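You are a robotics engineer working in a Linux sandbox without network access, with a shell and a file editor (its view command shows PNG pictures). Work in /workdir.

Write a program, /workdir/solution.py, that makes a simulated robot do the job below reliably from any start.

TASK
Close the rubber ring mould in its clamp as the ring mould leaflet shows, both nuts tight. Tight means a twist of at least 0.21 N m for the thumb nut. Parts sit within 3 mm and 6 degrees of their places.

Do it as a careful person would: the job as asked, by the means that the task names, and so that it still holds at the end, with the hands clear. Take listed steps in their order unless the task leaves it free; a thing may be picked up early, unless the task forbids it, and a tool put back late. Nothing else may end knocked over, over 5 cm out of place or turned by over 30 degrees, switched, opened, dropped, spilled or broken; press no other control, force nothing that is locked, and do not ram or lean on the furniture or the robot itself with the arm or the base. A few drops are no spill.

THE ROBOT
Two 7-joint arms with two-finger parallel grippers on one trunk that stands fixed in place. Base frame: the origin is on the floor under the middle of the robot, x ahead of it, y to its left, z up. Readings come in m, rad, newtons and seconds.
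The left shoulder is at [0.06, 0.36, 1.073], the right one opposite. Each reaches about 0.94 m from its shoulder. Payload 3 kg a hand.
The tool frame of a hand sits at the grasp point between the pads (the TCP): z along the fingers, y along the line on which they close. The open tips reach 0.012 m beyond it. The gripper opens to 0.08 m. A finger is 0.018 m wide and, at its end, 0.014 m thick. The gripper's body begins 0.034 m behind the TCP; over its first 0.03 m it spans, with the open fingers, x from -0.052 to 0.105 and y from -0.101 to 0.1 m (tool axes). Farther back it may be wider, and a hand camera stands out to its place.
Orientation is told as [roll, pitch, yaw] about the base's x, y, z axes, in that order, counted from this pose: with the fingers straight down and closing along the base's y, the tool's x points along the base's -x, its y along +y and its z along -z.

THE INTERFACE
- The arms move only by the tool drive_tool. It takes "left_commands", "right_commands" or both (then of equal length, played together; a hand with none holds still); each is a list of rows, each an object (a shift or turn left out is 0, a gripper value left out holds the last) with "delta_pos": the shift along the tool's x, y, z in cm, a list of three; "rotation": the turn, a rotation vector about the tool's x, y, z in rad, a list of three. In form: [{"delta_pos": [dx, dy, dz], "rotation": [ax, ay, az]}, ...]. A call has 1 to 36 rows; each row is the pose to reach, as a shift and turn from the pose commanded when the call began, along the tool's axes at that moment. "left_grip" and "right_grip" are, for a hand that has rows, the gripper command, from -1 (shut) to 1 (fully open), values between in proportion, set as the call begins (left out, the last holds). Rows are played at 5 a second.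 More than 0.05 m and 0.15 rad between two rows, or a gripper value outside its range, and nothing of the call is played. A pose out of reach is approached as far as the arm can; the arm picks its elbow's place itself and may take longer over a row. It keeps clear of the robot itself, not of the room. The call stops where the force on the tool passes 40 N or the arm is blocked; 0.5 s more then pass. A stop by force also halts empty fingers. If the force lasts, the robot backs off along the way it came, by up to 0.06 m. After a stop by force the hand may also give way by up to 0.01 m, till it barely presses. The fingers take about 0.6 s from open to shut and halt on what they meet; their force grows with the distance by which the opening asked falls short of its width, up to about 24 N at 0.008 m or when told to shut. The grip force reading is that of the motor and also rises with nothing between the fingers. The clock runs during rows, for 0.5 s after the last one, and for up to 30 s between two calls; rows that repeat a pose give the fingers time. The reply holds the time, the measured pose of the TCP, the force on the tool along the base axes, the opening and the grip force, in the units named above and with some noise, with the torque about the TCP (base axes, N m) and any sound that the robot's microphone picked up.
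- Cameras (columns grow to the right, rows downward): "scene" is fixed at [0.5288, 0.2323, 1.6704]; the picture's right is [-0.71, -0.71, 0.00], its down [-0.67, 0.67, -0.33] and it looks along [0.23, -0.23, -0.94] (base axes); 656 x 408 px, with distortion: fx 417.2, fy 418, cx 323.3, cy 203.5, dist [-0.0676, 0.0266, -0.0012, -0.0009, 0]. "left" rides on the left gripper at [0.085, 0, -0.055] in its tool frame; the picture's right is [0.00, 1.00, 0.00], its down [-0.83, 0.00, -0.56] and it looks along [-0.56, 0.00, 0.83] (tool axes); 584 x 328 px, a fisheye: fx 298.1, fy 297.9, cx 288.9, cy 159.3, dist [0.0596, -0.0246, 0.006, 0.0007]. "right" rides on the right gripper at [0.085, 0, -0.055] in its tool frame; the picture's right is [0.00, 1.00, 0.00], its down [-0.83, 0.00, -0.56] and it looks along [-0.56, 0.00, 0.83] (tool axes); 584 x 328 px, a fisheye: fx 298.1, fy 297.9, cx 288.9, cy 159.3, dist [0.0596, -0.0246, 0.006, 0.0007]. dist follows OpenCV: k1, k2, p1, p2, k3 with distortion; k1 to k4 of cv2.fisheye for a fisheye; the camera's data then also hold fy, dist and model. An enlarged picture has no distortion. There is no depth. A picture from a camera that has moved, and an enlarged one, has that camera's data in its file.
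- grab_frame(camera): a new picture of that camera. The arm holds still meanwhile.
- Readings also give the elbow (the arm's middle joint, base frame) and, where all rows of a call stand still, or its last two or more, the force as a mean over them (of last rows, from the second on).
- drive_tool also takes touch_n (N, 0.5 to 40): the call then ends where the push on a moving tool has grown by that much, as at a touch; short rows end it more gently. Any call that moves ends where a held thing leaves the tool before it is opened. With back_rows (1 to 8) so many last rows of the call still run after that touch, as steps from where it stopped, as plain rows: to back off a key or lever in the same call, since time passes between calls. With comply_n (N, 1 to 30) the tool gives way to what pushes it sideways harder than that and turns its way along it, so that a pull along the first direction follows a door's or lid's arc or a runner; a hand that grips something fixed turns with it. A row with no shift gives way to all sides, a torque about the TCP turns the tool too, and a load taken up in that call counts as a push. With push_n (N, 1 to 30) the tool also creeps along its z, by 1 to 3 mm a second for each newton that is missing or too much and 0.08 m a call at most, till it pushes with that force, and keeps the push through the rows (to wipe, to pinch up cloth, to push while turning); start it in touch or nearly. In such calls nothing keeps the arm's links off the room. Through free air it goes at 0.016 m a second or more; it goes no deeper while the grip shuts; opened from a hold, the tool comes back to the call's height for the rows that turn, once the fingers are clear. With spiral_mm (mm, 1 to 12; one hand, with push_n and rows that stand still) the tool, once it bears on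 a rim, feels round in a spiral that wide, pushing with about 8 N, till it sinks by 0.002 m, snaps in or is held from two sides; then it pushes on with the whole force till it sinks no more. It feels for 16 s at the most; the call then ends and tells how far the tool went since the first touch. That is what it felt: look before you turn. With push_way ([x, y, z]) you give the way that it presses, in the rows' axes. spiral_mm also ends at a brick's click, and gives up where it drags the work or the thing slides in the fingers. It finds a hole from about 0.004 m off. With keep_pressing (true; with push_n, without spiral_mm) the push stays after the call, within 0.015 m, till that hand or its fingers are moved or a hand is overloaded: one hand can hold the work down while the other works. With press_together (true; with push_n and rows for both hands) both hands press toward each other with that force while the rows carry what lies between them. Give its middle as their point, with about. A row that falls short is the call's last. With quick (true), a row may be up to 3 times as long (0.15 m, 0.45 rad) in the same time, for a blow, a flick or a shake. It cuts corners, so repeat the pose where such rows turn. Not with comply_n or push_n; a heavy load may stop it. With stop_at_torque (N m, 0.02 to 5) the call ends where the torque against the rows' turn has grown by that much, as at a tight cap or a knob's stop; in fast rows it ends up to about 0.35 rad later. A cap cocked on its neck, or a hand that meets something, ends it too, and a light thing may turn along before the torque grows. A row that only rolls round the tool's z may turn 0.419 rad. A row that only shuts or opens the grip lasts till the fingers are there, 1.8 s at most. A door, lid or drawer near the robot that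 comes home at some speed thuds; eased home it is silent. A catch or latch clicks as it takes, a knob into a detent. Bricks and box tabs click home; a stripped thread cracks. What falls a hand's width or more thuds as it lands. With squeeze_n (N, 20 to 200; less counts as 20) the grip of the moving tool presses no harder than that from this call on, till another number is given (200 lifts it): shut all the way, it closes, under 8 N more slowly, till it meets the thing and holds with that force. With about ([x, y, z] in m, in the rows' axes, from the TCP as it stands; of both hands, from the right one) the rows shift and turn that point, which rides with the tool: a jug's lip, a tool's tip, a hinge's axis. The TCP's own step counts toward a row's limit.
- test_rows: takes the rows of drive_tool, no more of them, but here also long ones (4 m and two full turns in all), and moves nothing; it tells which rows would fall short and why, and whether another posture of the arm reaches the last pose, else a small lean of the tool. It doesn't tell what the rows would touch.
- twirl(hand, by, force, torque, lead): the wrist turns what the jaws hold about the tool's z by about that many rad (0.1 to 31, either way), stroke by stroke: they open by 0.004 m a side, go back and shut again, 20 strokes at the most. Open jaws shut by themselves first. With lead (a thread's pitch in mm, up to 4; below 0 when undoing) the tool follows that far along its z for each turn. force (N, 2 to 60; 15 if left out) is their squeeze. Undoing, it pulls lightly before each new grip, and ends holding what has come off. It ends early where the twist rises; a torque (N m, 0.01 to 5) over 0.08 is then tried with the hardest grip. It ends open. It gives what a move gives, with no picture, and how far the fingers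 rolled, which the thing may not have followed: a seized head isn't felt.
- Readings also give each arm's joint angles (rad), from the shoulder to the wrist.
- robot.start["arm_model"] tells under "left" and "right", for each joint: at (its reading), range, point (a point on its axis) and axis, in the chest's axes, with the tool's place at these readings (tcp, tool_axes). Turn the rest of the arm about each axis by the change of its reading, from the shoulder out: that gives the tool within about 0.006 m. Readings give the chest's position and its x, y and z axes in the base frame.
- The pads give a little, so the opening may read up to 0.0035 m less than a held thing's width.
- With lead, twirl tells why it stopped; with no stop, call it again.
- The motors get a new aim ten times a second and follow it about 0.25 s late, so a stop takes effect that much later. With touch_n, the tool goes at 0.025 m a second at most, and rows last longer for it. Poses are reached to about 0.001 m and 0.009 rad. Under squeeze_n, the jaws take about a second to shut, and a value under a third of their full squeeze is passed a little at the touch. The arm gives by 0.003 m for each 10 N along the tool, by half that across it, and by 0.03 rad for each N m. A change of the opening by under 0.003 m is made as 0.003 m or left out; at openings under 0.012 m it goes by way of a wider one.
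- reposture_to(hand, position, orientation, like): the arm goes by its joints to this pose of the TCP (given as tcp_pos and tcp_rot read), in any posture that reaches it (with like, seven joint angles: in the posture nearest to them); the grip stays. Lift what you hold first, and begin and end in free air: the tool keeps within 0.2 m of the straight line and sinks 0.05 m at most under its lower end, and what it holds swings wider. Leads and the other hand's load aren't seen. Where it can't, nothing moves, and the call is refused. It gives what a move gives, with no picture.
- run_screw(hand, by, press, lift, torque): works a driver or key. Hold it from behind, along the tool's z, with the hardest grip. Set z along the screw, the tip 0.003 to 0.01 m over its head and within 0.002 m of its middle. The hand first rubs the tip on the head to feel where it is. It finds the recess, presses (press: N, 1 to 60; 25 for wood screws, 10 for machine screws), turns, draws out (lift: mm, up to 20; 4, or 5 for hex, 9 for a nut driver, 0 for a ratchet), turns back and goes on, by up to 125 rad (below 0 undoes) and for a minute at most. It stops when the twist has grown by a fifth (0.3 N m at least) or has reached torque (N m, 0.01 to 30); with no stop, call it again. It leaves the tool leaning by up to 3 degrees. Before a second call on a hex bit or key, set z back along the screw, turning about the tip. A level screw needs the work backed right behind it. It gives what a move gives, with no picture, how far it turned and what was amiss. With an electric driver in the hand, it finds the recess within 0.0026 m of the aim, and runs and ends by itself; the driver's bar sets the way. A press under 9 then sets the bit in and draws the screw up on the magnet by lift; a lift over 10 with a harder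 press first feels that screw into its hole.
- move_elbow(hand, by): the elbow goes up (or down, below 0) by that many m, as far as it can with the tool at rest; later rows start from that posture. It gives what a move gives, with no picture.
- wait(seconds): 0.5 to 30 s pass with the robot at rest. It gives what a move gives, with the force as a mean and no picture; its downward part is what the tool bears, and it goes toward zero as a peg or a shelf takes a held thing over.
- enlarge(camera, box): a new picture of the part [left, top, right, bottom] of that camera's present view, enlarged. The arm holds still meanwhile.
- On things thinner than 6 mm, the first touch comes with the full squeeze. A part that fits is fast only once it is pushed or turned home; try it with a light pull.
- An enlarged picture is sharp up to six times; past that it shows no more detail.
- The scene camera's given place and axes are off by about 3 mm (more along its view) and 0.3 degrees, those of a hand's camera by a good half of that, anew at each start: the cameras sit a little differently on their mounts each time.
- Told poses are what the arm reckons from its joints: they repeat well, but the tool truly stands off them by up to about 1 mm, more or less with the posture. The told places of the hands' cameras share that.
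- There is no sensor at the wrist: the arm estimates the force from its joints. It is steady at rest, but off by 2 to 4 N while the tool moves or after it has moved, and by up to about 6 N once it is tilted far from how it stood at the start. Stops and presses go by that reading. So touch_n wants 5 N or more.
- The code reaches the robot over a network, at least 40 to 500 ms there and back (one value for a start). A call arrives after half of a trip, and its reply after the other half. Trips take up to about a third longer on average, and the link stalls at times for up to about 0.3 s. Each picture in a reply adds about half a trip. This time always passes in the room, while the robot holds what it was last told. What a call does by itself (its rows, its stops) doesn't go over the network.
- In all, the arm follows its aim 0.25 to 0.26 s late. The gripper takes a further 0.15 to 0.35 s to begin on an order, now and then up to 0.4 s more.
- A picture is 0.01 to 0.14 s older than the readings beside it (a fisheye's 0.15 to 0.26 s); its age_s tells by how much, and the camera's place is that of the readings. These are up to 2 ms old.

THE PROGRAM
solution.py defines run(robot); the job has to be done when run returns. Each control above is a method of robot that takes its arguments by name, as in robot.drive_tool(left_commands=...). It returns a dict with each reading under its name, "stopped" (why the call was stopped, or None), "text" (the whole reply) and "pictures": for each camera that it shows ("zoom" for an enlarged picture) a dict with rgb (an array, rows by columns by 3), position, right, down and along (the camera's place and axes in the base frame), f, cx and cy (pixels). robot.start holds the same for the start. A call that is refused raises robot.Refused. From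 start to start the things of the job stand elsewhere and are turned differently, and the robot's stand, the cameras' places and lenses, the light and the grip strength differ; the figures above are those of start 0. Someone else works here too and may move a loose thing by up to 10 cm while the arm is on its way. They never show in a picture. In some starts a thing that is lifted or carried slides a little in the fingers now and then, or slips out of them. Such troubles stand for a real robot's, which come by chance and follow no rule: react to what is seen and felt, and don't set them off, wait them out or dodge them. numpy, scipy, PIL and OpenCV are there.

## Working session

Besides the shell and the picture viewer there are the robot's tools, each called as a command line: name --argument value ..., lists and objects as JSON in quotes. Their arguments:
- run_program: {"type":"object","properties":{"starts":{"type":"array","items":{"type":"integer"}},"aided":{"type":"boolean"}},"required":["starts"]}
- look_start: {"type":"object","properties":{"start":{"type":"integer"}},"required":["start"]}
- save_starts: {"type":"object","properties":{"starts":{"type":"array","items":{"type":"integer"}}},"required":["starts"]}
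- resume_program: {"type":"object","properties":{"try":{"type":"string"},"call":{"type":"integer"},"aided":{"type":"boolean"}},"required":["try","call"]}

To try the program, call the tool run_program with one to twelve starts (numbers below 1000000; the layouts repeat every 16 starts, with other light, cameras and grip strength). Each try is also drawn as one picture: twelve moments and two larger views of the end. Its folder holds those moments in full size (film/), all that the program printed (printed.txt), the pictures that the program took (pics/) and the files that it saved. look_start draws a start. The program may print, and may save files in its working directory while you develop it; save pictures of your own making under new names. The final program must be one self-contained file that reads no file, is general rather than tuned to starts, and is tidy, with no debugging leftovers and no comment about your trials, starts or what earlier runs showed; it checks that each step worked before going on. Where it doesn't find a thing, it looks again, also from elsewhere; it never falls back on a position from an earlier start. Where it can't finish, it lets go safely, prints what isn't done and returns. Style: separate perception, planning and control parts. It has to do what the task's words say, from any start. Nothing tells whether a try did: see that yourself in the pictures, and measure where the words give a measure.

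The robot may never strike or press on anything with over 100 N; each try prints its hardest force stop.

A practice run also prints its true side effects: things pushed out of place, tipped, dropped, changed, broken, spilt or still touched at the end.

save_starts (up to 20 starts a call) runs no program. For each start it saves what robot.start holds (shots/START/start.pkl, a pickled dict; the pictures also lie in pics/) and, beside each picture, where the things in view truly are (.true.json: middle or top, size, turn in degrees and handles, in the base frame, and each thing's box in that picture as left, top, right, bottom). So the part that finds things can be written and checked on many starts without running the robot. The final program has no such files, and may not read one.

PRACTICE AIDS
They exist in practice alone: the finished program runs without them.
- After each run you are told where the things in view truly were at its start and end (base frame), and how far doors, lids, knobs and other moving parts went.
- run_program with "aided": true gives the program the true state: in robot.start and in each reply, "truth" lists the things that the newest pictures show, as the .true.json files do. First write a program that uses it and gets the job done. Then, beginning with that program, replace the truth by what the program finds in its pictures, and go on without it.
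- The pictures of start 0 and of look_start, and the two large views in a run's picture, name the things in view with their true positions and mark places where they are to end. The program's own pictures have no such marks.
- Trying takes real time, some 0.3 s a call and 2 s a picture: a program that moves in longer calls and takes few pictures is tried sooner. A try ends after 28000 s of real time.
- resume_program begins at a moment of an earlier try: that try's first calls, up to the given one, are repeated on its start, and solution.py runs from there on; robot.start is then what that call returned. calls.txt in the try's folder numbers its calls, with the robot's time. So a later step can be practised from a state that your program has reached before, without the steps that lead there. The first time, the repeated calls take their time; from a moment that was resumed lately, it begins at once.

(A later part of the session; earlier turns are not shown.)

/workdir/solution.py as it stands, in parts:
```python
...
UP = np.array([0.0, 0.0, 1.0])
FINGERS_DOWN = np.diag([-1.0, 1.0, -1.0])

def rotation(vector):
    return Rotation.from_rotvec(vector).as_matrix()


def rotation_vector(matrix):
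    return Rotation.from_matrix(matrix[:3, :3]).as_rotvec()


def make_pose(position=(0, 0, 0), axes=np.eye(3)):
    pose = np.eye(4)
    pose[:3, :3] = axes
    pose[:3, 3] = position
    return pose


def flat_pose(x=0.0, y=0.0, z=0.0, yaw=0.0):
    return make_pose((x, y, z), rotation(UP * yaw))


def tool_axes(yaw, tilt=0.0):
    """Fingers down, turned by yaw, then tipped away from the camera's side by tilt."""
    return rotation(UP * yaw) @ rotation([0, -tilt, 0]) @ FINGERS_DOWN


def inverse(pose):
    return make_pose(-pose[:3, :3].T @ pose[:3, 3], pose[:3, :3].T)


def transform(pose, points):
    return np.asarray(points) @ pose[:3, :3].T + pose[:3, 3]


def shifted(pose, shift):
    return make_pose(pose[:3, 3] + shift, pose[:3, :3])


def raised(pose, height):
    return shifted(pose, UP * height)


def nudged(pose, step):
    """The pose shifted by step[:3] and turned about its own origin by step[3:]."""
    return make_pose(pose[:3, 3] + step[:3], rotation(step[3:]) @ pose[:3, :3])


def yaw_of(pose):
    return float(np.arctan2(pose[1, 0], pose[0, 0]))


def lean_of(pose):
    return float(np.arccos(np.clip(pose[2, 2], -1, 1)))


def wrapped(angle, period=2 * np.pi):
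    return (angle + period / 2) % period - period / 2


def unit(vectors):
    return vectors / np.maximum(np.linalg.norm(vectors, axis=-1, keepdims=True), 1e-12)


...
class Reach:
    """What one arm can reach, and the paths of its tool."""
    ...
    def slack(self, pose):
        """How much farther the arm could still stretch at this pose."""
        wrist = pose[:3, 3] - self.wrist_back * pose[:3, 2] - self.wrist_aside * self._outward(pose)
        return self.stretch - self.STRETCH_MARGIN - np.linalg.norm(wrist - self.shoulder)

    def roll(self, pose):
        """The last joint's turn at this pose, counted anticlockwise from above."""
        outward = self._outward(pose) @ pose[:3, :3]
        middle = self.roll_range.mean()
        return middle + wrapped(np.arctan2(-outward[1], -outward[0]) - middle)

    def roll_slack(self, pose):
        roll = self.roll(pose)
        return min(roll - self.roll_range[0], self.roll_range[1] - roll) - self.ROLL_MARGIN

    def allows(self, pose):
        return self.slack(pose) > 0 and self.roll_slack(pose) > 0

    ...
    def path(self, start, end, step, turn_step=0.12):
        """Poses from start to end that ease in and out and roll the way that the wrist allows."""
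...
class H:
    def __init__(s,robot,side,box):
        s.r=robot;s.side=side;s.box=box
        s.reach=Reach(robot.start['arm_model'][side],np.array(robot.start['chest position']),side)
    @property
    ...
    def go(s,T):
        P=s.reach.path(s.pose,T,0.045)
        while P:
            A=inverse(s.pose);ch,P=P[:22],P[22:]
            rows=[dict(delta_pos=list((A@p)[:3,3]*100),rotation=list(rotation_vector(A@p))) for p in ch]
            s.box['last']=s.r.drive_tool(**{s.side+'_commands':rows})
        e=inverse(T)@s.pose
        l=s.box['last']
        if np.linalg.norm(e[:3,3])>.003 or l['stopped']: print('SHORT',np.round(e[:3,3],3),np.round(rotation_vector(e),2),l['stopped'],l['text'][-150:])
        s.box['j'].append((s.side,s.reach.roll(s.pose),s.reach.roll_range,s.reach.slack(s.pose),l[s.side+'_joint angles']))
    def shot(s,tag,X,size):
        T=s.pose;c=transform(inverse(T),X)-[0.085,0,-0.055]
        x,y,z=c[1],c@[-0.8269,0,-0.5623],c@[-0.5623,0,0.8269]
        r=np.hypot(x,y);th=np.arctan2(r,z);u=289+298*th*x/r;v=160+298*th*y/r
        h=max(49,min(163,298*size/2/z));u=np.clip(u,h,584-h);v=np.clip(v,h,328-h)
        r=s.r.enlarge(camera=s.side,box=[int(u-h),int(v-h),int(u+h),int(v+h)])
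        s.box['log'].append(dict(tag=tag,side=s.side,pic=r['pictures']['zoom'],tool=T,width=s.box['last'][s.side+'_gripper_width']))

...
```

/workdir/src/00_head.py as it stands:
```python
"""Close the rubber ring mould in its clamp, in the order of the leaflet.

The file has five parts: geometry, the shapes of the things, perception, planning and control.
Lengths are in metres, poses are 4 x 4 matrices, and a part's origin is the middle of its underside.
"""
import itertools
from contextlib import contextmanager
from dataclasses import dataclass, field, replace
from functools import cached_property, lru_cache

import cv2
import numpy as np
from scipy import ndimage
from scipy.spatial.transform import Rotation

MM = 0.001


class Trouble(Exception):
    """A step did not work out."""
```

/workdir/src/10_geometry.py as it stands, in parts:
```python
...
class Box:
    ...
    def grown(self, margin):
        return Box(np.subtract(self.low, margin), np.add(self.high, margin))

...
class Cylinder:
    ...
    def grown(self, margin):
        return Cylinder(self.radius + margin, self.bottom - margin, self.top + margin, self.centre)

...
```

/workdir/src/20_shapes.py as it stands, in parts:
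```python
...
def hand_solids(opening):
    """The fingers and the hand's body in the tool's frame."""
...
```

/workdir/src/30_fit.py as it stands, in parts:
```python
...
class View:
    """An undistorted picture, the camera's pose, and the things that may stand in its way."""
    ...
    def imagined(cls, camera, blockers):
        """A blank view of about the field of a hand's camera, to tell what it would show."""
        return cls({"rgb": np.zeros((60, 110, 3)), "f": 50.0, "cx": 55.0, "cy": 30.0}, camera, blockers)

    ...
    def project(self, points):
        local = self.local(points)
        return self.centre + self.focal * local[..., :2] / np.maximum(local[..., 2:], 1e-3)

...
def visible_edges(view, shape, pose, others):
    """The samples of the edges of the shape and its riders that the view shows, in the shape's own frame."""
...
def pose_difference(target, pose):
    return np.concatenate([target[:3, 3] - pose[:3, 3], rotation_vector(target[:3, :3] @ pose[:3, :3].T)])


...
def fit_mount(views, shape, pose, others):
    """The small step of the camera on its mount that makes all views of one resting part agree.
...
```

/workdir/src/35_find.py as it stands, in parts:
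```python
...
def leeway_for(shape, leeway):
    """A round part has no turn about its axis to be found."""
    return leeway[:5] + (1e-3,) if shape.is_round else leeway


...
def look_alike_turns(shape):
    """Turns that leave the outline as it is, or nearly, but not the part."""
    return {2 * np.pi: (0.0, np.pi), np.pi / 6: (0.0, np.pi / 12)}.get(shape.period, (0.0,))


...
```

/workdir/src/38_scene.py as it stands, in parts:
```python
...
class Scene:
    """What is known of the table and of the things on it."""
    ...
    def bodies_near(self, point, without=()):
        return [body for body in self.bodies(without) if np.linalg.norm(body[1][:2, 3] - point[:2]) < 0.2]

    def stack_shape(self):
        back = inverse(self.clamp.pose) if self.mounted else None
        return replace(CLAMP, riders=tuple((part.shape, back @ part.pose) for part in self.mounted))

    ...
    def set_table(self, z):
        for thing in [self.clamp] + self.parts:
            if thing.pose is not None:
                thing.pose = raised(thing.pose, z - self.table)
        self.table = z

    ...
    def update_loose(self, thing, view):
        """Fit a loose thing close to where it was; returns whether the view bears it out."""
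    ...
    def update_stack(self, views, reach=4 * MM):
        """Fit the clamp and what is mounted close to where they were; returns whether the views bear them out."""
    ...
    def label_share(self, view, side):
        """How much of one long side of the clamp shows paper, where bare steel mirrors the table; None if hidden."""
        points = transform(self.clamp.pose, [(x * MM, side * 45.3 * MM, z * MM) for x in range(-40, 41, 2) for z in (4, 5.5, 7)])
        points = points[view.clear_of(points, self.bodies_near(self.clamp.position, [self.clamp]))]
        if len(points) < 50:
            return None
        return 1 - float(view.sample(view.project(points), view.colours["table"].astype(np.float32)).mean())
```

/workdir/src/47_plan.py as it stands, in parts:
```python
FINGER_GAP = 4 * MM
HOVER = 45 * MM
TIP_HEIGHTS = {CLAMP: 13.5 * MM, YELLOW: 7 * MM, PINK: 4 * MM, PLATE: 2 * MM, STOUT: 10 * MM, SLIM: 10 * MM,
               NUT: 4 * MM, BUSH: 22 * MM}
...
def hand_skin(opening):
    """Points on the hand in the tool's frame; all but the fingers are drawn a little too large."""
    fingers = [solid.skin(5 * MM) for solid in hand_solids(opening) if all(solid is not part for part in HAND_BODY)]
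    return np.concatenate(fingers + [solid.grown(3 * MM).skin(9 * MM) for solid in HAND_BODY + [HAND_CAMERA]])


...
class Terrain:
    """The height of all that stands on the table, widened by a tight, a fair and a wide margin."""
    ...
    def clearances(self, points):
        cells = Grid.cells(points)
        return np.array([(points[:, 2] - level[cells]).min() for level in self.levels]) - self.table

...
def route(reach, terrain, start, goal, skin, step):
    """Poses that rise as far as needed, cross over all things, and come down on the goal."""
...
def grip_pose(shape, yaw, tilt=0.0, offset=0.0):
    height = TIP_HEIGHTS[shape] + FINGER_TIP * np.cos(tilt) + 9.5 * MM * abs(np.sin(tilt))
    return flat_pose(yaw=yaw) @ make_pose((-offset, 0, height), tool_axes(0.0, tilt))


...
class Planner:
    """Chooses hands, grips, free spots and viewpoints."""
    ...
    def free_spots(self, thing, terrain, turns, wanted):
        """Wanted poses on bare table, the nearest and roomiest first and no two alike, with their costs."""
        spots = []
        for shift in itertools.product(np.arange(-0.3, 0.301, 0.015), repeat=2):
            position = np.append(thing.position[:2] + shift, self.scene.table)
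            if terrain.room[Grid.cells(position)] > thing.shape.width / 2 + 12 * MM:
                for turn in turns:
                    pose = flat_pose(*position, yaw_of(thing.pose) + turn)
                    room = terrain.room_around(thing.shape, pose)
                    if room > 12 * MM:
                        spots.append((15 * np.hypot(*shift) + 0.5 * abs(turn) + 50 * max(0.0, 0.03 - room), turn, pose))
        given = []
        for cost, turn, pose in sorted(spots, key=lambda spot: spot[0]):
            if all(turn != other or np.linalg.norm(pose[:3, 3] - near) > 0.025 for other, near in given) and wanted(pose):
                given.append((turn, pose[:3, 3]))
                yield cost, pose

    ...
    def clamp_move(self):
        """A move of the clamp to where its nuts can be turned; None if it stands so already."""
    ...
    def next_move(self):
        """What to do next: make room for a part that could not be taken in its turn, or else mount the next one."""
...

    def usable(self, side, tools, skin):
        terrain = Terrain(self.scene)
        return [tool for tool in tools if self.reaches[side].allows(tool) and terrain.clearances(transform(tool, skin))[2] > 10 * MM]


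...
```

```bash
cd /workdir && python - <<'E'
s=open('src/47_plan.py').read()
a=s.index('    def usable(')
s=s[:a].rstrip()+'\n\n\n'
open('src/47_plan.py','w').write(s)
E
cat > src/48_views.py <<'E'
class Viewpoints:
    """Tool poses from which one hand's camera sees what is needed."""

    SURVEY_ROUNDS = ([(0.52, 0.16, 0.0, -0.48), (0.76, 0.16, 0.0, -0.30)],
                     [(0.86, 0.04, 0.0, -0.05), (0.60, 0.34, 0.0, -0.45), (0.60, -0.05, -0.5, -0.35)])

    def __init__(self, reach, camera_on_tool):
        self.reach, self.camera_on_tool = reach, camera_on_tool

    def aimed_at(self, target, distance, yaw, tilt=0.0):
        axes = tool_axes(yaw, tilt)
        return make_pose(target - axes @ transform(self.camera_on_tool, (0, 0, distance)), axes)

    def usable(self, tool, terrain, skin):
        return (self.reach.slack(tool) > 8 * MM and self.reach.roll_slack(tool) > 0
                and terrain.clearances(transform(tool, skin))[2] > 10 * MM)

    def survey(self, round_number, height):
        outward = np.sign(self.reach.shoulder[1])
        tools = [self.aimed_at(np.array([x, outward * y, height - 0.43]), 0.44, outward * yaw, tilt)
                 for x, y, yaw, tilt in self.SURVEY_ROUNDS[round_number]]
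        return [tool for tool in tools if self.reach.allows(tool)]

    def all_round(self, target, terrain):
        """Views of the target from all sides, in the order of the wrist's roll."""
        offset = target - self.reach.shoulder
        rolls = np.linspace(self.reach.roll_range[0] + 0.55, self.reach.roll_range[1] - 0.55, 4)
        tools = [self.aimed_at(target, 0.19, np.arctan2(offset[1], offset[0]) + roll) for roll in rolls]
        tools.insert(2, self.aimed_at(target, 0.24, np.arctan2(offset[1], offset[0]) + rolls.mean(), -0.45))
        return [tool for tool in tools if self.usable(tool, terrain, hand_skin(FULL_OPENING))]

    def facing(self, target, normal, terrain):
        """A view down onto an upright face, or None."""
        ahead = np.arctan2(-normal[1], -normal[0])
        tools = (self.aimed_at(target, 0.21, ahead + turn, tilt) for turn in (0, 0.4, -0.4, 0.7, -0.7) for tilt in (0.1, -0.1))
        return next((tool for tool in tools if self.usable(tool, terrain, hand_skin(FULL_OPENING))), None)

    def of_stack(self, scene, over, terrain, skin, blockers):
        """Near the tool pose over, the one that shows most of the stack past the hand and what it holds."""
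        def worth(tool):
            view = View.imagined(tool @ self.camera_on_tool, [(solids, tool @ pose) for solids, pose in blockers])
            shown = len(visible_edges(view, shape, scene.clamp.pose, ()))
            return np.log(shown + 1) - 3 * np.linalg.norm(tool[:3, 3] - over[:3, 3])

        shape = scene.stack_shape()
        ahead, aside = (unit(over[:3, axis] * (1, 1, 0)) for axis in (0, 1))
        tools = [shifted(over, -back * ahead + side * aside + up * UP) for back in (0.0, 0.03, 0.06)
                 for side in (0.0, 0.06, -0.06, 0.11, -0.11) for up in (0.05, 0.08, 0.11)]
        return max((tool for tool in tools if self.usable(tool, terrain, skin)), key=worth, default=raised(over, 0.08))


E
cat > src/50_hand.py <<'E'
# ======================================================================================
# Control
# ======================================================================================

class Lost(Trouble):
    """Something is not where it was thought to be."""


def camera_pose(picture):
    axes = Rotation.from_matrix(np.array([picture["right"], picture["down"], picture["along"]]).T).as_matrix()
    return make_pose(picture["position"], axes)


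class Hand:
    """One arm with its gripper and its camera."""

    ROWS_PER_CALL = 30
    TOUCH = 7.0

    def __init__(self, robot, side):
        self.robot, self.side, self.reading = robot, side, robot.start
        self.reach = Reach(robot.start["arm_model"][side], np.array(robot.start["chest position"]))
        self.lens = robot.start["pictures"][side]
        self.camera_on_tool = inverse(self.pose) @ camera_pose(self.lens)
        self.viewpoints = Viewpoints(self.reach, self.camera_on_tool)
        self.mount_error = np.eye(4)
        self.load, self.load_pose = None, None

    def read(self, name):
        return np.array(self.reading[f"{self.side}_{name}"])

    @property
    def pose(self):
        return make_pose(self.read("tcp_pos"), Rotation.from_euler("xyz", self.read("tcp_rot")).as_matrix() @ FINGERS_DOWN)

    @property
    def opening(self):
        return float(self.read("gripper_width"))

    @property
    def blockers(self):
        """The hand's solids and its load's, with their poses in the tool's frame."""
        return [(hand_solids(self.opening), np.eye(4))] + ([(self.load.solids, self.load_pose)] if self.load else [])

    @property
    def skin(self):
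        load = [transform(self.load_pose, solid.skin(8 * MM)) for solid in self.load.solids] if self.load else []
        return np.concatenate([hand_skin(round(self.opening, 3))] + load)

    def holds(self, shape):
        return -4.5 * MM < self.opening - shape.width < 2.5 * MM

    def play(self, poses, grip=None, **options):
        """One call through the poses, which count from the measured pose; returns why it was stopped, or None."""
        steps = [inverse(self.pose) @ pose for pose in poses]
        rows = [{"delta_pos": (100 * step[:3, 3]).tolist(), "rotation": rotation_vector(step).tolist()} for step in steps]
        if grip is not None:
            options[f"{self.side}_grip"] = grip
        self.reading = self.robot.drive_tool(**{f"{self.side}_commands": rows}, **options)
        if self.load and not self.holds(self.load):
            self.load = None
            raise Lost("the part slipped out of the fingers")
        return self.reading["stopped"]

    def follow(self, poses, grip=None):
        """Go through the poses in free air."""
        goal = poses[-1]
        for first in range(0, len(poses), self.ROWS_PER_CALL):
            chunk = poses[first:first + self.ROWS_PER_CALL]
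            if np.linalg.norm(pose_difference(chunk[0], self.pose) / np.repeat((0.05, 0.15), 3)) > 1:
                chunk = self.reach.path(self.pose, chunk[0], 0.03)[:5] + chunk
            if self.play(chunk, grip):
                raise Lost(f"the {self.side} hand met something on its way")
            if not self.is_at(chunk[-1], 6 * MM):
                break
        if not self.is_at(goal, 6 * MM):
            raise Trouble(f"the {self.side} arm fell short of a pose")

    def is_at(self, pose, tolerance):
        error = pose_difference(pose, self.pose)
        return np.abs(error[:3]).max() < tolerance and np.abs(error[3:]).max() < 11 * tolerance

    def travel(self, goal, terrain, opening=None):
        skin = self.skin if opening is None else np.concatenate([self.skin, hand_skin(opening)])
        poses = route(self.reach, terrain, self.pose, goal, skin, 0.03 if self.load else 0.042)
        self.follow(poses, None if opening is None else 2 * opening / FULL_OPENING - 1)

    def rise(self, height):
        self.follow(self.reach.path(self.pose, raised(self.pose, height), 0.015))

    def settle(self, goal):
        """Go straight to a pose nearby and take out what error is left."""
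        for _ in range(3):
            if self.is_at(goal, 0.6 * MM):
                return
            self.follow(self.reach.path(self.pose, goal, 0.015))

    def feel_along(self, shift):
        """Go by the shift until something is touched; returns whether it was."""
        count = int(np.ceil(np.linalg.norm(shift) / (5 * MM)))
        return bool(self.play([shifted(self.pose, shift * (row + 1) / count) for row in range(count)], touch_n=self.TOUCH))

    def press(self, force, **options):
        """Press straight down where the tool stands."""
        self.play([self.pose] * 5, push_n=force, push_way=(-UP @ self.pose[:3, :3]).tolist(), **options)

    def open_to(self, opening):
        self.load = None
        self.play([self.pose], 2 * opening / FULL_OPENING - 1)

    def grip(self, shape, load_pose):
        self.play([self.pose], -1.0)
        if not self.holds(shape):
            raise Lost(f"the fingers did not close on the {shape.name}")
        self.load, self.load_pose = shape, load_pose

    def look(self, points=None):
        """An undistorted picture that takes in the points, or as much as the lens does."""
        size = np.array(self.lens["rgb"].shape[1::-1])
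        middle, half = size / 2, size[1] / 2
        if points is not None:
            local = transform(inverse(self.pose @ self.camera_on_tool), points)
            off_axis = np.arctan2(np.linalg.norm(local[:, :2], axis=1), local[:, 2])
            pixels = (self.lens["cx"], self.lens["cy"]) + self.lens["f"] * off_axis[:, None] * unit(local[:, :2])
            low, high = np.clip(pixels.min(0), 0, size), np.clip(pixels.max(0), 0, size)
            middle, half = (low + high) / 2, np.clip((high - low).max() / 2 + 14, size[0] / 12, half)
        corner = np.rint(np.clip(middle - half, 0, size - 2 * int(half))).astype(int)
        box = [*corner.tolist(), *(corner + 2 * int(half)).tolist()]
        picture = self.robot.enlarge(camera=self.side, box=box)["pictures"]["zoom"]
        return View(picture, camera_pose(picture) @ self.mount_error, [(solids, self.pose @ pose) for solids, pose in self.blockers])

    def refit_load(self, view, others):
        """Measure how the load sits in the fingers; returns whether the view bears it out."""
        bare = copy.copy(view)
        bare.blockers = view.blockers[:1]
        leeway = leeway_for(self.load, IN_FINGERS)
        pose, support = fit_pose([bare], self.load, self.pose @ self.load_pose, leeway, others, reach=2.5 * MM, axes=self.pose[:3, :3])
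        if support > FAIR_SUPPORT:
            self.load_pose = inverse(self.pose) @ pose
        return support > FAIR_SUPPORT


E
cat > src/60_job.py <<'E'
def corners_of(*bodies):
    return np.concatenate([transform(pose, solid.skin(1.0)) for solids, pose in bodies for solid in solids])


class Job:
    """Carries the steps out, looking before and checking after each."""

    TROUBLES_ALLOWED = 14
    STAND_OFF = 5 * MM

    def __init__(self, robot):
        self.robot = robot
        self.hands = {side: Hand(robot, side) for side in ("right", "left")}
        self.scene = Scene()
        self.planner = Planner(self.scene, {side: hand.reach for side, hand in self.hands.items()})
        self.label_known = False

    def terrain(self):
        return Terrain(self.scene)

    def park(self, hand):
        shoulder = hand.reach.shoulder
        rest = make_pose(shoulder + (0.32, 0.14 * np.sign(shoulder[1]), 0.0), FINGERS_DOWN)
        if not hand.is_at(rest, 0.02):
            self.fly(hand, rest)

    def fly(self, hand, goal):
        if self.scene.clutter is None:
            hand.follow(hand.reach.path(hand.pose, goal, 0.042), grip=1.0)
        else:
            hand.travel(goal, self.terrain(), FULL_OPENING)

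    def take_hand(self, side):
        for other in self.hands.values():
            if other.side != side:
                self.park(other)
        return self.hands[side]

    # ---- looking ----

    def survey(self):
        """Look the table over with both hands, and again from elsewhere if something is not found."""
        views = []
        for round_number in range(len(Viewpoints.SURVEY_ROUNDS)):
            for side in self.hands:
                hand = self.take_hand(side)
                for tool in hand.viewpoints.survey(round_number, hand.reach.shoulder[2] + 0.097):
                    self.fly(hand, tool)
                    views.append(hand.look())
            missing = self.scene.survey(views)
            if not missing:
                return
        raise Lost("not found: " + ", ".join(thing.name for thing in missing))

    def calibrate(self, hand):
        """Find how the camera sits on the hand, and the table's height, from views all round one part."""
        scene, terrain = self.scene, self.terrain()
        rounds = {thing: hand.viewpoints.all_round(thing.position, terrain) for thing in (scene.pink, scene.yellow, scene.plate)}
        thing = max(rounds, key=lambda thing: len(rounds[thing]) + 2 * min(hand.reach.slack(thing.pose @ grip_pose(PINK, 0)), 0.15))
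        if len(rounds[thing]) < 3:
            return None
        self.take_hand(hand.side)
        hand.mount_error, views = np.eye(4), []
        for tool in rounds[thing]:
            self.fly(hand, tool)
            views.append(hand.look(corners_of((thing.shape.solids, thing.pose))))
        others = scene.bodies_near(thing.position, [thing])
        fits = [fit_pose(views, thing.shape, thing.pose @ flat_pose(yaw=turn), ANY_HEIGHT, others, reach=6 * MM)
                for turn in look_alike_turns(thing.shape)]
        error, pose, _ = fit_mount(views, thing.shape, max(fits, key=lambda fit: fit[1])[0], others)
        if min(fit_pose([view], thing.shape, pose, IN_STACK, others, reach=1 * MM)[1] for view in views) < CLEAR_SUPPORT:
            raise Lost(f"the views of the {thing.name} do not agree")
        hand.mount_error = nudged(np.eye(4), error)
        thing.pose = flat_pose(*pose[:2, 3], scene.table, yaw_of(pose))
        return pose[2, 3]

    def calibrate_cameras(self):
        heights = [self.calibrate(hand) for hand in list(self.hands.values())[::-1]]
        heights = [height for height in heights if height is not None]
        if heights:
            self.scene.set_table(float(np.mean(heights)))

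    def look_at_stack(self, hand):
        view = hand.look(corners_of(*[(thing.shape.solids, thing.pose) for thing in self.scene.stack]))
        if not self.scene.update_stack([view]):
            raise Lost("the clamp is not where it was")
        return view

    def read_label(self):
        """Turn the clamp's frame so that the sprue comes to lie at the side with the label."""
        clamp, terrain, shares = self.scene.clamp, self.terrain(), {}
        for side in (-1, 1):
            face, normal = transform(clamp.pose, (0, side * 0.03, 6 * MM)), side * clamp.pose[:3, 1]
            views = {name: hand.viewpoints.facing(face, normal, terrain) for name, hand in self.hands.items()}
            names = [name for name, tool in views.items() if tool is not None]
            if names and not any(share is not None and abs(share - 0.5) > 0.42 for share in shares.values()):
                name = max(names, key=lambda name: self.hands[name].reach.slack(views[name]))
                hand = self.take_hand(name)
                self.fly(hand, views[name])
                shares[side] = self.scene.label_share(self.look_at_stack(hand), side)
        if all(share is None for share in shares.values()):
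            raise Lost("neither long side of the clamp could be seen")
        front, back = (0.55 if shares.get(side) is None else shares[side] for side in (-1, 1))
        if back > front:
            clamp.pose = clamp.pose @ flat_pose(yaw=np.pi)
        self.label_known = True

    def look_before_touching(self, hand, thing, tool, opening):
        """Hover over the tool pose and find the thing again; returns the tool pose to suit."""
        before = thing.pose
        hand.travel(raised(tool, HOVER + (0.035 if thing is self.scene.clamp else 0.0)), self.terrain(), opening)
        if thing is self.scene.clamp:
            self.look_at_stack(hand)
        elif not self.scene.update_loose(thing, hand.look(corners_of(([solid.grown(4 * MM) for solid in thing.shape.solids], before)))):
            raise Lost(f"the {thing.name} is not where it was")
        if np.abs(pose_difference(thing.pose, before) / np.repeat((10 * MM, 0.3), 3)).max() > 1:
            raise Trouble(f"the {thing.name} lies otherwise than was planned for")
        return thing.pose @ inverse(before) @ tool

    # ---- handling ----

    def come_down(self, hand, thing, tool):
        """Lower the fingers beside the thing, feeling for anything in the way."""
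        height = max(thing.shape.height - TIP_HEIGHTS[thing.shape], 6 * MM) + self.STAND_OFF
        hand.settle(raised(tool, height))
        if hand.feel_along(UP * (tool[2, 3] - hand.pose[2, 3])) and hand.pose[2, 3] - tool[2, 3] > 2 * MM:
            raise Lost(f"the fingers came down on something at the {thing.name}")

    def drag(self, drag):
        hand, thing = self.take_hand(drag.side), drag.thing
        self.come_down(hand, thing, self.look_before_touching(hand, thing, drag.start, drag.opening))
        stroke = drag.shift + FINGER_GAP * unit(drag.shift)
        hand.follow(hand.reach.path(hand.pose, shifted(hand.pose, stroke), 6 * MM))
        hand.follow([shifted(hand.pose, -FINGER_GAP * unit(drag.shift))])
        hand.rise(HOVER)
        thing.pose = shifted(thing.pose, drag.shift)

    def pick(self, hand, move):
        thing = move.thing
        self.come_down(hand, thing, self.look_before_touching(hand, thing, thing.pose @ move.grip, thing.shape.width + 2 * FINGER_GAP))
        load_pose = inverse(hand.pose) @ thing.pose
        load_pose[1, 3] = (inverse(move.grip))[1, 3]
        load_pose[:3, :3] = inverse(move.grip)[:3, :3]
        hand.grip(thing.shape, load_pose)
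        self.scene.held = thing
        hand.rise(15 * MM)

    def over(self, hand, place, height):
        """The tool's pose at which its load is so high above the place."""
        return raised(place.pose, height) @ inverse(hand.load_pose)

    def line_up(self, hand, place):
        """Bring the load just above where it enters its place, and measure both once more."""
        views, height = [], place.entry + self.STAND_OFF
        if place.host:
            terrain = self.terrain()
            hand.travel(hand.viewpoints.of_stack(self.scene, self.over(hand, place, 0.0), terrain, hand.skin, hand.blockers), terrain)
            views.append(self.look_at_stack(hand))
        hand.travel(self.over(hand, place, height + 8 * MM), self.terrain())
        solids = [solid.grown(3 * MM) for solid in hand.load.solids]
        view = hand.look(corners_of((solids, hand.pose @ hand.load_pose), (solids, place.pose)))
        if not hand.refit_load(view, self.scene.bodies_near(place.pose[:3, 3])):
            raise Trouble(f"the {hand.load.name} has shifted in the fingers")
        hand.settle(self.over(hand, place, height))

    def gap_left(self, hand, place):
        return hand.pose[2, 3] - self.over(hand, place, 0.0)[2, 3]

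    def push_home(self, hand, place):
        hand.feel_along(-UP * (self.gap_left(hand, place) + 4 * MM))
        if place.host is None:
            return
        if self.gap_left(hand, place) > 2.2 * MM:
            hand.press(14.0, spiral_mm=4)
        else:
            hand.press(12.0)
        if self.gap_left(hand, place) > 2.2 * MM:
            hand.press(25.0)
        if self.gap_left(hand, place) > 2.2 * MM:
            raise Trouble(f"the {hand.load.name} does not go home")

    def let_go(self, hand, thing, pose):
        hand.open_to(thing.shape.width + 2 * FINGER_GAP)
        self.scene.put(thing, pose)
        self.scene.held = None
        hand.rise(HOVER)

    def carry_out(self, move):
        hand, thing, place = self.take_hand(move.side), move.thing, move.place
        self.pick(hand, move)
        self.line_up(hand, place)
        if thing.shape is NUT and place.host:
            return self.run_nut_on(hand, thing, place)
        self.push_home(hand, place)
        self.let_go(hand, thing, place.pose)
        if place.host:
            self.scene.mounted.append(thing)
            self.look_at_stack(hand)

    def run_nut_on(self, hand, thing, place):
        raise SystemExit

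    def run(self):
        self.survey()
        self.calibrate_cameras()
        while len(self.scene.mounted) < len(self.scene.parts):
            move = self.planner.clamp_move()
            if move is None and not self.label_known:
                self.read_label()
            move = move or self.planner.next_move()
            if isinstance(move, Drag):
                self.drag(move)
            else:
                self.carry_out(move)


def run(robot):
    Job(robot).run()
E
sed -i 's/^import itertools/import copy\nimport itertools/' src/00_head.py
cat > dev_hook.py <<'E'


# ---------------- dev ----------------
import pickle, traceback, time, json
np.set_printoptions(precision=1, suppress=True, linewidth=200)
TN={'yellow mould half':'yellow mould half','pink mould half':'pink mould half','pressure plate':'pressure plate','clamp':'mould clamp','slim core':'slim brass core','stout core':'stout brass core','sprue bush':'brass sprue bush','thumb nut':'thumb nut'}
class Spy:
    def __init__(s,robot):
        s.r=robot;s.start=robot.start;s.Refused=robot.Refused;s.n=0;s.truth=robot.start.get('truth');s.t=0;s.log=open('log.txt','w')
    def __getattr__(s,name):
        f=getattr(s.r,name)
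        def call(**k):
            r=f(**k);s.n+=1
            if r.get('truth'): s.truth=r['truth']
            s.t=r.get('time',s.t)
            if name!='enlarge':
                side=k.get('hand') or ('left' if 'left_commands' in k else 'right')
                opt={a:b for a,b in k.items() if 'commands' not in a and a!='push_way'}
                g=lambda n:np.array(r.get(f'{side}_{n}',0))
                tail=' '.join(l for l in r['text'].split('\n') if not l.startswith(('left_','right_','chest','time')))[:400]
                s.say(f"  {name} {side[0]} n={len(k.get(side+'_commands',[]))} {opt} p={g('tcp_pos')*1e3} F={g('contact_force')} Mz={g('moment')[2] if g('moment').size>1 else 0:.2f} w={g('gripper_width')*1e3:.1f} j3={g('joint angles')[2]:.2f} j7={g('joint angles')[6]:.2f} | {tail}")
            return r
        return call
    def say(s,x): s.log.write(f'{s.n:3d} {s.t:5.0f} {x}\n');s.log.flush()
def terr(spy,shape,pose):
    c=[t for t in (spy.truth or []) if t['name']==TN[shape.name]]
    if not c: return ''
    mid=transform(pose,UP*(0.036 if shape.name=='clamp' else shape.height/2))
    t=min(c,key=lambda t:np.linalg.norm(np.array(t['centre'])-mid))
    return f"err={(mid-t['centre'])*1e3} {np.degrees(wrapped(yaw_of(pose)-np.radians(t['yaw']),2*np.pi if shape.name=='clamp' else shape.period)) if shape.period else 0:.1f}"
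VIEWS=[]
def install(spy):
    global fit_pose
    _fit=fit_pose
    def fit(views,shape,pose,leeway,others=(),**k):
        p,s=_fit(views,shape,pose,leeway,others,**k)
        if not QUIET: 
            spy.say(f"    fit {shape.name} v{len(views)} sup={s:.2f} d={pose_difference(p,pose)[:3]*1e3} r={np.degrees(pose_difference(p,pose)[3:])} {terr(spy,shape,p)}")
            VIEWS.append((spy.n,views[-1],shape,pose,p,s,list(others)))
        return p,s
    fit_pose=fit
    def wrap(cls,name,quiet=False,show=lambda *a:''):
        f=getattr(cls,name)
        def g(self,*a,**k):
            if quiet: QUIET.append(1)
            else: spy.say(f'{name} {show(*a)}')
            try: r=f(self,*a,**k)
            finally:
                if quiet: QUIET.pop()
            if quiet: spy.say(f'{name} -> {[t.name for t in r] if isinstance(r,list) else r}')
            return r
        setattr(cls,name,g)
    wrap(Scene,'survey',True);wrap(Scene,'label_share',True);wrap(Job,'calibrate',True)
    wrap(Job,'carry_out',show=lambda m:f"{m.thing.name} {m.side} cost={m.cost:.1f} host={m.place.host and m.place.host.name} tilt={np.pi-lean_of(m.grip):.2f}")
    for n in('drag','line_up','push_home','let_go','read_label','run_nut_on','tighten','recover'):
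        if hasattr(Job,n): wrap(Job,n,show=lambda *a:' '.join(str(x) for x in a if isinstance(x,Exception)))
QUIET=[]
def dump():
    out=[]
    for n,v,sh,p0,p,s,o in VIEWS:
        out.append(dict(n=n,jpg=cv2.imencode('.jpg',v.rgb,[1,92])[1],f=v.focal,c=v.centre,camera=v.camera,name=sh.name,p0=p0,p=p,s=s,
            px=v.project(transform(p,visible_edges(v,sh,p,o)[:,:3])).astype(np.float32)))
    pickle.dump(out,open('fits.pkl','wb'))
def run(robot):
    spy=Spy(robot);install(spy)
    job=Job(spy)
    try: job.run()
    except BaseException as e:
        spy.say(traceback.format_exc());print('EXC',repr(e))
    dump()
E
cat > build.sh <<'E'
#!/bin/bash
cd /workdir
cat src/*.py > solution.py
if [ "$1" != final ]; then cat dev_hook.py >> solution.py; fi
python -m py_compile solution.py
E
chmod +x build.sh; ./build.sh
```

```text
(no output)
```

run_program --starts '[2,7]' --aided true

```text
start 2: the program ran to its end; ended at 171 s after 74 calls; force stops 0; side effects: mould lower is still touched; mould core stout is still touched; picture: runs/010_start2/film.png
truly, at the start (base frame, m): mould clamp middle [0.579, 0.035, 0.776], turned 106.0 degrees; yellow mould half middle [0.528, 0.251, 0.748], turned -147.0 degrees; pink mould half middle [0.561, -0.114, 0.748], turned 122.0 degrees; pressure plate middle [0.429, 0.04, 0.744], turned -86.0 degrees; slim brass core middle [0.694, 0.099, 0.751], turned -44.0 degrees; stout brass core middle [0.678, -0.107, 0.751], turned -40.0 degrees; brass sprue bush middle [0.689, 0.057, 0.757], turned -16.0 degrees; thumb nut middle [0.472, -0.084, 0.747], turned 164.0 degrees; thumb nut middle [0.445, 0.262, 0.747], turned -129.0 degrees; black case middle [0.53, 0.36, 0.749], turned -94.0 degrees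; bush block middle [0.67, 0.19, 0.75], turned -90.0 degrees; orange case middle [0.62, 0.355, 0.749], turned -82.0 degrees; white card box right front ear middle [0.483, 0.442, 0.741], turned to -0.0 degrees (shut 90.0, open 0.0); white card box right side middle [0.568, 0.442, 0.741], turned to 0.0 degrees (shut 90.0, open 0.0); white card box right back ear middle [0.651, 0.442, 0.741], turned to 0.0 degrees (shut 90.0, open 0.0); ring mould leaflet middle [0.881, 0.103, 0.873], turned -84.0 degrees
truly, at the end (base frame, m): mould clamp middle [0.578, 0.035, 0.776], turned 105.0 degrees; yellow mould half middle [0.577, 0.038, 0.762], turned 106.0 degrees; pink mould half middle [0.561, -0.114, 0.748], turned 122.0 degrees; pressure plate middle [0.429, 0.04, 0.744], turned -86.0 degrees; slim brass core middle [0.694, 0.099, 0.751], turned -44.0 degrees; stout brass core middle [0.573, 0.053, 0.776], turned -40.0 degrees; brass sprue bush middle [0.689, 0.057, 0.757], turned -16.0 degrees; thumb nut middle [0.472, -0.084, 0.747], turned 164.0 degrees; thumb nut middle [0.445, 0.262, 0.747], turned -129.0 degrees; bush block middle [0.67, 0.19, 0.75], turned -90.0 degrees; ring mould leaflet middle [0.881, 0.103, 0.873], turned -84.0 degrees; orange case middle [0.62, 0.355, 0.749], turned -82.0 degrees; black case middle [0.53, 0.36, 0.749], turned -94.0 degrees; white card box inner wall middle [0.436, 0.55, 0.741], turned to 0.0 degrees (shut 90.0, open 0.0); white card box wall top middle [0.46, 0.55, 0.741], turned to -0.0 degrees (shut 90.0, open 0.0); white card box front wall middle [0.485, 0.55, 0.741], turned to -0.0 degrees (shut 90.0, open 0.0)
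truly, parts that move: white card box right front ear turns from 90 (shut) to 0 (open) degrees: -0 at the start, -0 to -0 on the way, -0 at the end; white card box right side turns from 90 (shut) to 0 (open) degrees: 0 at the start, 0 to 0 on the way, 0 at the end; white card box right back ear turns from 90 (shut) to 0 (open) degrees: 0 at the start, 0 to 0 on the way, 0 at the end; white card box inner wall turns from 90 (shut) to 0 (open) degrees: 0 at the start, 0 to 0 on the way, 0 at the end; white card box wall top turns from 90 (shut) to 0 (open) degrees: -0 at the start, -0 to -0 on the way, -0 at the end; white card box front wall turns from 90 (shut) to 0 (open) degrees: -0 at the start, -0 to -0 on the way, -0 at the end; white card box left front ear turns from 90 (shut) to 0 (open) degrees: -0 at the start, -0 to -0 on the way, -0 at the end; white card box right lid wing turns from 90 (shut) to 0 (open) degrees: 0 at the start, 0 to 0 on the way, 0 at the end
EXC Trouble('the stout core does not go home')

start 7: the program ran to its end; ended at 47 s after 21 calls; force stops 0; side effects: none; picture: runs/010_start7/film.png
truly, at the start (base frame, m): mould clamp middle [0.688, 0.02, 0.776], turned -165.0 degrees; yellow mould half middle [0.543, -0.004, 0.748], turned 15.0 degrees; pink mould half middle [0.62, -0.116, 0.748], turned -41.0 degrees; pressure plate middle [0.475, 0.147, 0.744], turned -81.0 degrees; slim brass core middle [0.458, 0.262, 0.751], turned -91.0 degrees; stout brass core middle [0.543, -0.119, 0.751], turned 146.0 degrees; brass sprue bush middle [0.71, 0.204, 0.757], turned 140.0 degrees; thumb nut middle [0.471, -0.136, 0.747], turned -5.0 degrees; thumb nut middle [0.745, -0.182, 0.747], turned 157.0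 degrees; black case middle [0.53, 0.31, 0.749], turned -94.0 degrees; orange case middle [0.62, 0.305, 0.749], turned -82.0 degrees; white card box right front ear middle [0.483, 0.392, 0.741], turned to -0.0 degrees (shut 90.0, open 0.0); white card box right side middle [0.568, 0.392, 0.741], turned to 0.0 degrees (shut 90.0, open 0.0); bush block middle [0.67, 0.14, 0.75], turned -90.0 degrees; white card box right back ear middle [0.651, 0.392, 0.741], turned to 0.0 degrees (shut 90.0, open 0.0); white card box front wall middle [0.485, 0.5, 0.741], turned to -0.0 degrees (shut 90.0, open 0.0)
truly, at the end (base frame, m): mould clamp middle [0.688, 0.02, 0.776], turned -165.0 degrees; yellow mould half middle [0.543, -0.004, 0.748], turned 15.0 degrees; pink mould half middle [0.62, -0.116, 0.748], turned -41.0 degrees; pressure plate middle [0.475, 0.147, 0.744], turned -81.0 degrees; slim brass core middle [0.458, 0.262, 0.751], turned -91.0 degrees; stout brass core middle [0.543, -0.119, 0.751], turned 146.0 degrees; brass sprue bush middle [0.71, 0.204, 0.757], turned 140.0 degrees; thumb nut middle [0.471, -0.136, 0.747], turned -5.0 degrees; thumb nut middle [0.745, -0.182, 0.747], turned 157.0 degrees; bush block middle [0.67, 0.14, 0.75], turned -90.0 degrees; black case middle [0.53, 0.31, 0.749], turned -94.0 degrees; orange case middle [0.62, 0.305, 0.749], turned -82.0 degrees; ring mould leaflet middle [0.919, 0.016, 0.873], turned -87.0 degrees; white card box right side middle [0.568, 0.392, 0.741], turned to 0.0 degrees (shut 90.0, open 0.0); white card box right front ear middle [0.483, 0.392, 0.741], turned to -0.0 degrees (shut 90.0, open 0.0); white card box right back ear middle [0.651, 0.392, 0.741], turned to 0.0 degrees (shut 90.0, open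 0.0)
truly, parts that move: white card box right front ear turns from 90 (shut) to 0 (open) degrees: -0 at the start, -0 to -0 on the way, -0 at the end; white card box right side turns from 90 (shut) to 0 (open) degrees: 0 at the start, 0 to 0 on the way, 0 at the end; white card box right back ear turns from 90 (shut) to 0 (open) degrees: 0 at the start, 0 to 0 on the way, 0 at the end; white card box front wall turns from 90 (shut) to 0 (open) degrees: -0 at the start, -0 to -0 on the way, -0 at the end; white card box inner wall turns from 90 (shut) to 0 (open) degrees: 0 at the start, 0 to 0 on the way, 0 at the end; white card box wall top turns from 90 (shut) to 0 (open) degrees: -0 at the start, -0 to -0 on the way, -0 at the end; white card box left front ear turns from 90 (shut) to 0 (open) degrees: -0 at the start, -0 to -0 on the way, -0 at the end; white card box left side turns from 90 (shut) to 0 (open) degrees: 0 at the start, 0 to 0 on the way, 0 at the end
EXC Lost('the views of the yellow mould half do not agree')
```

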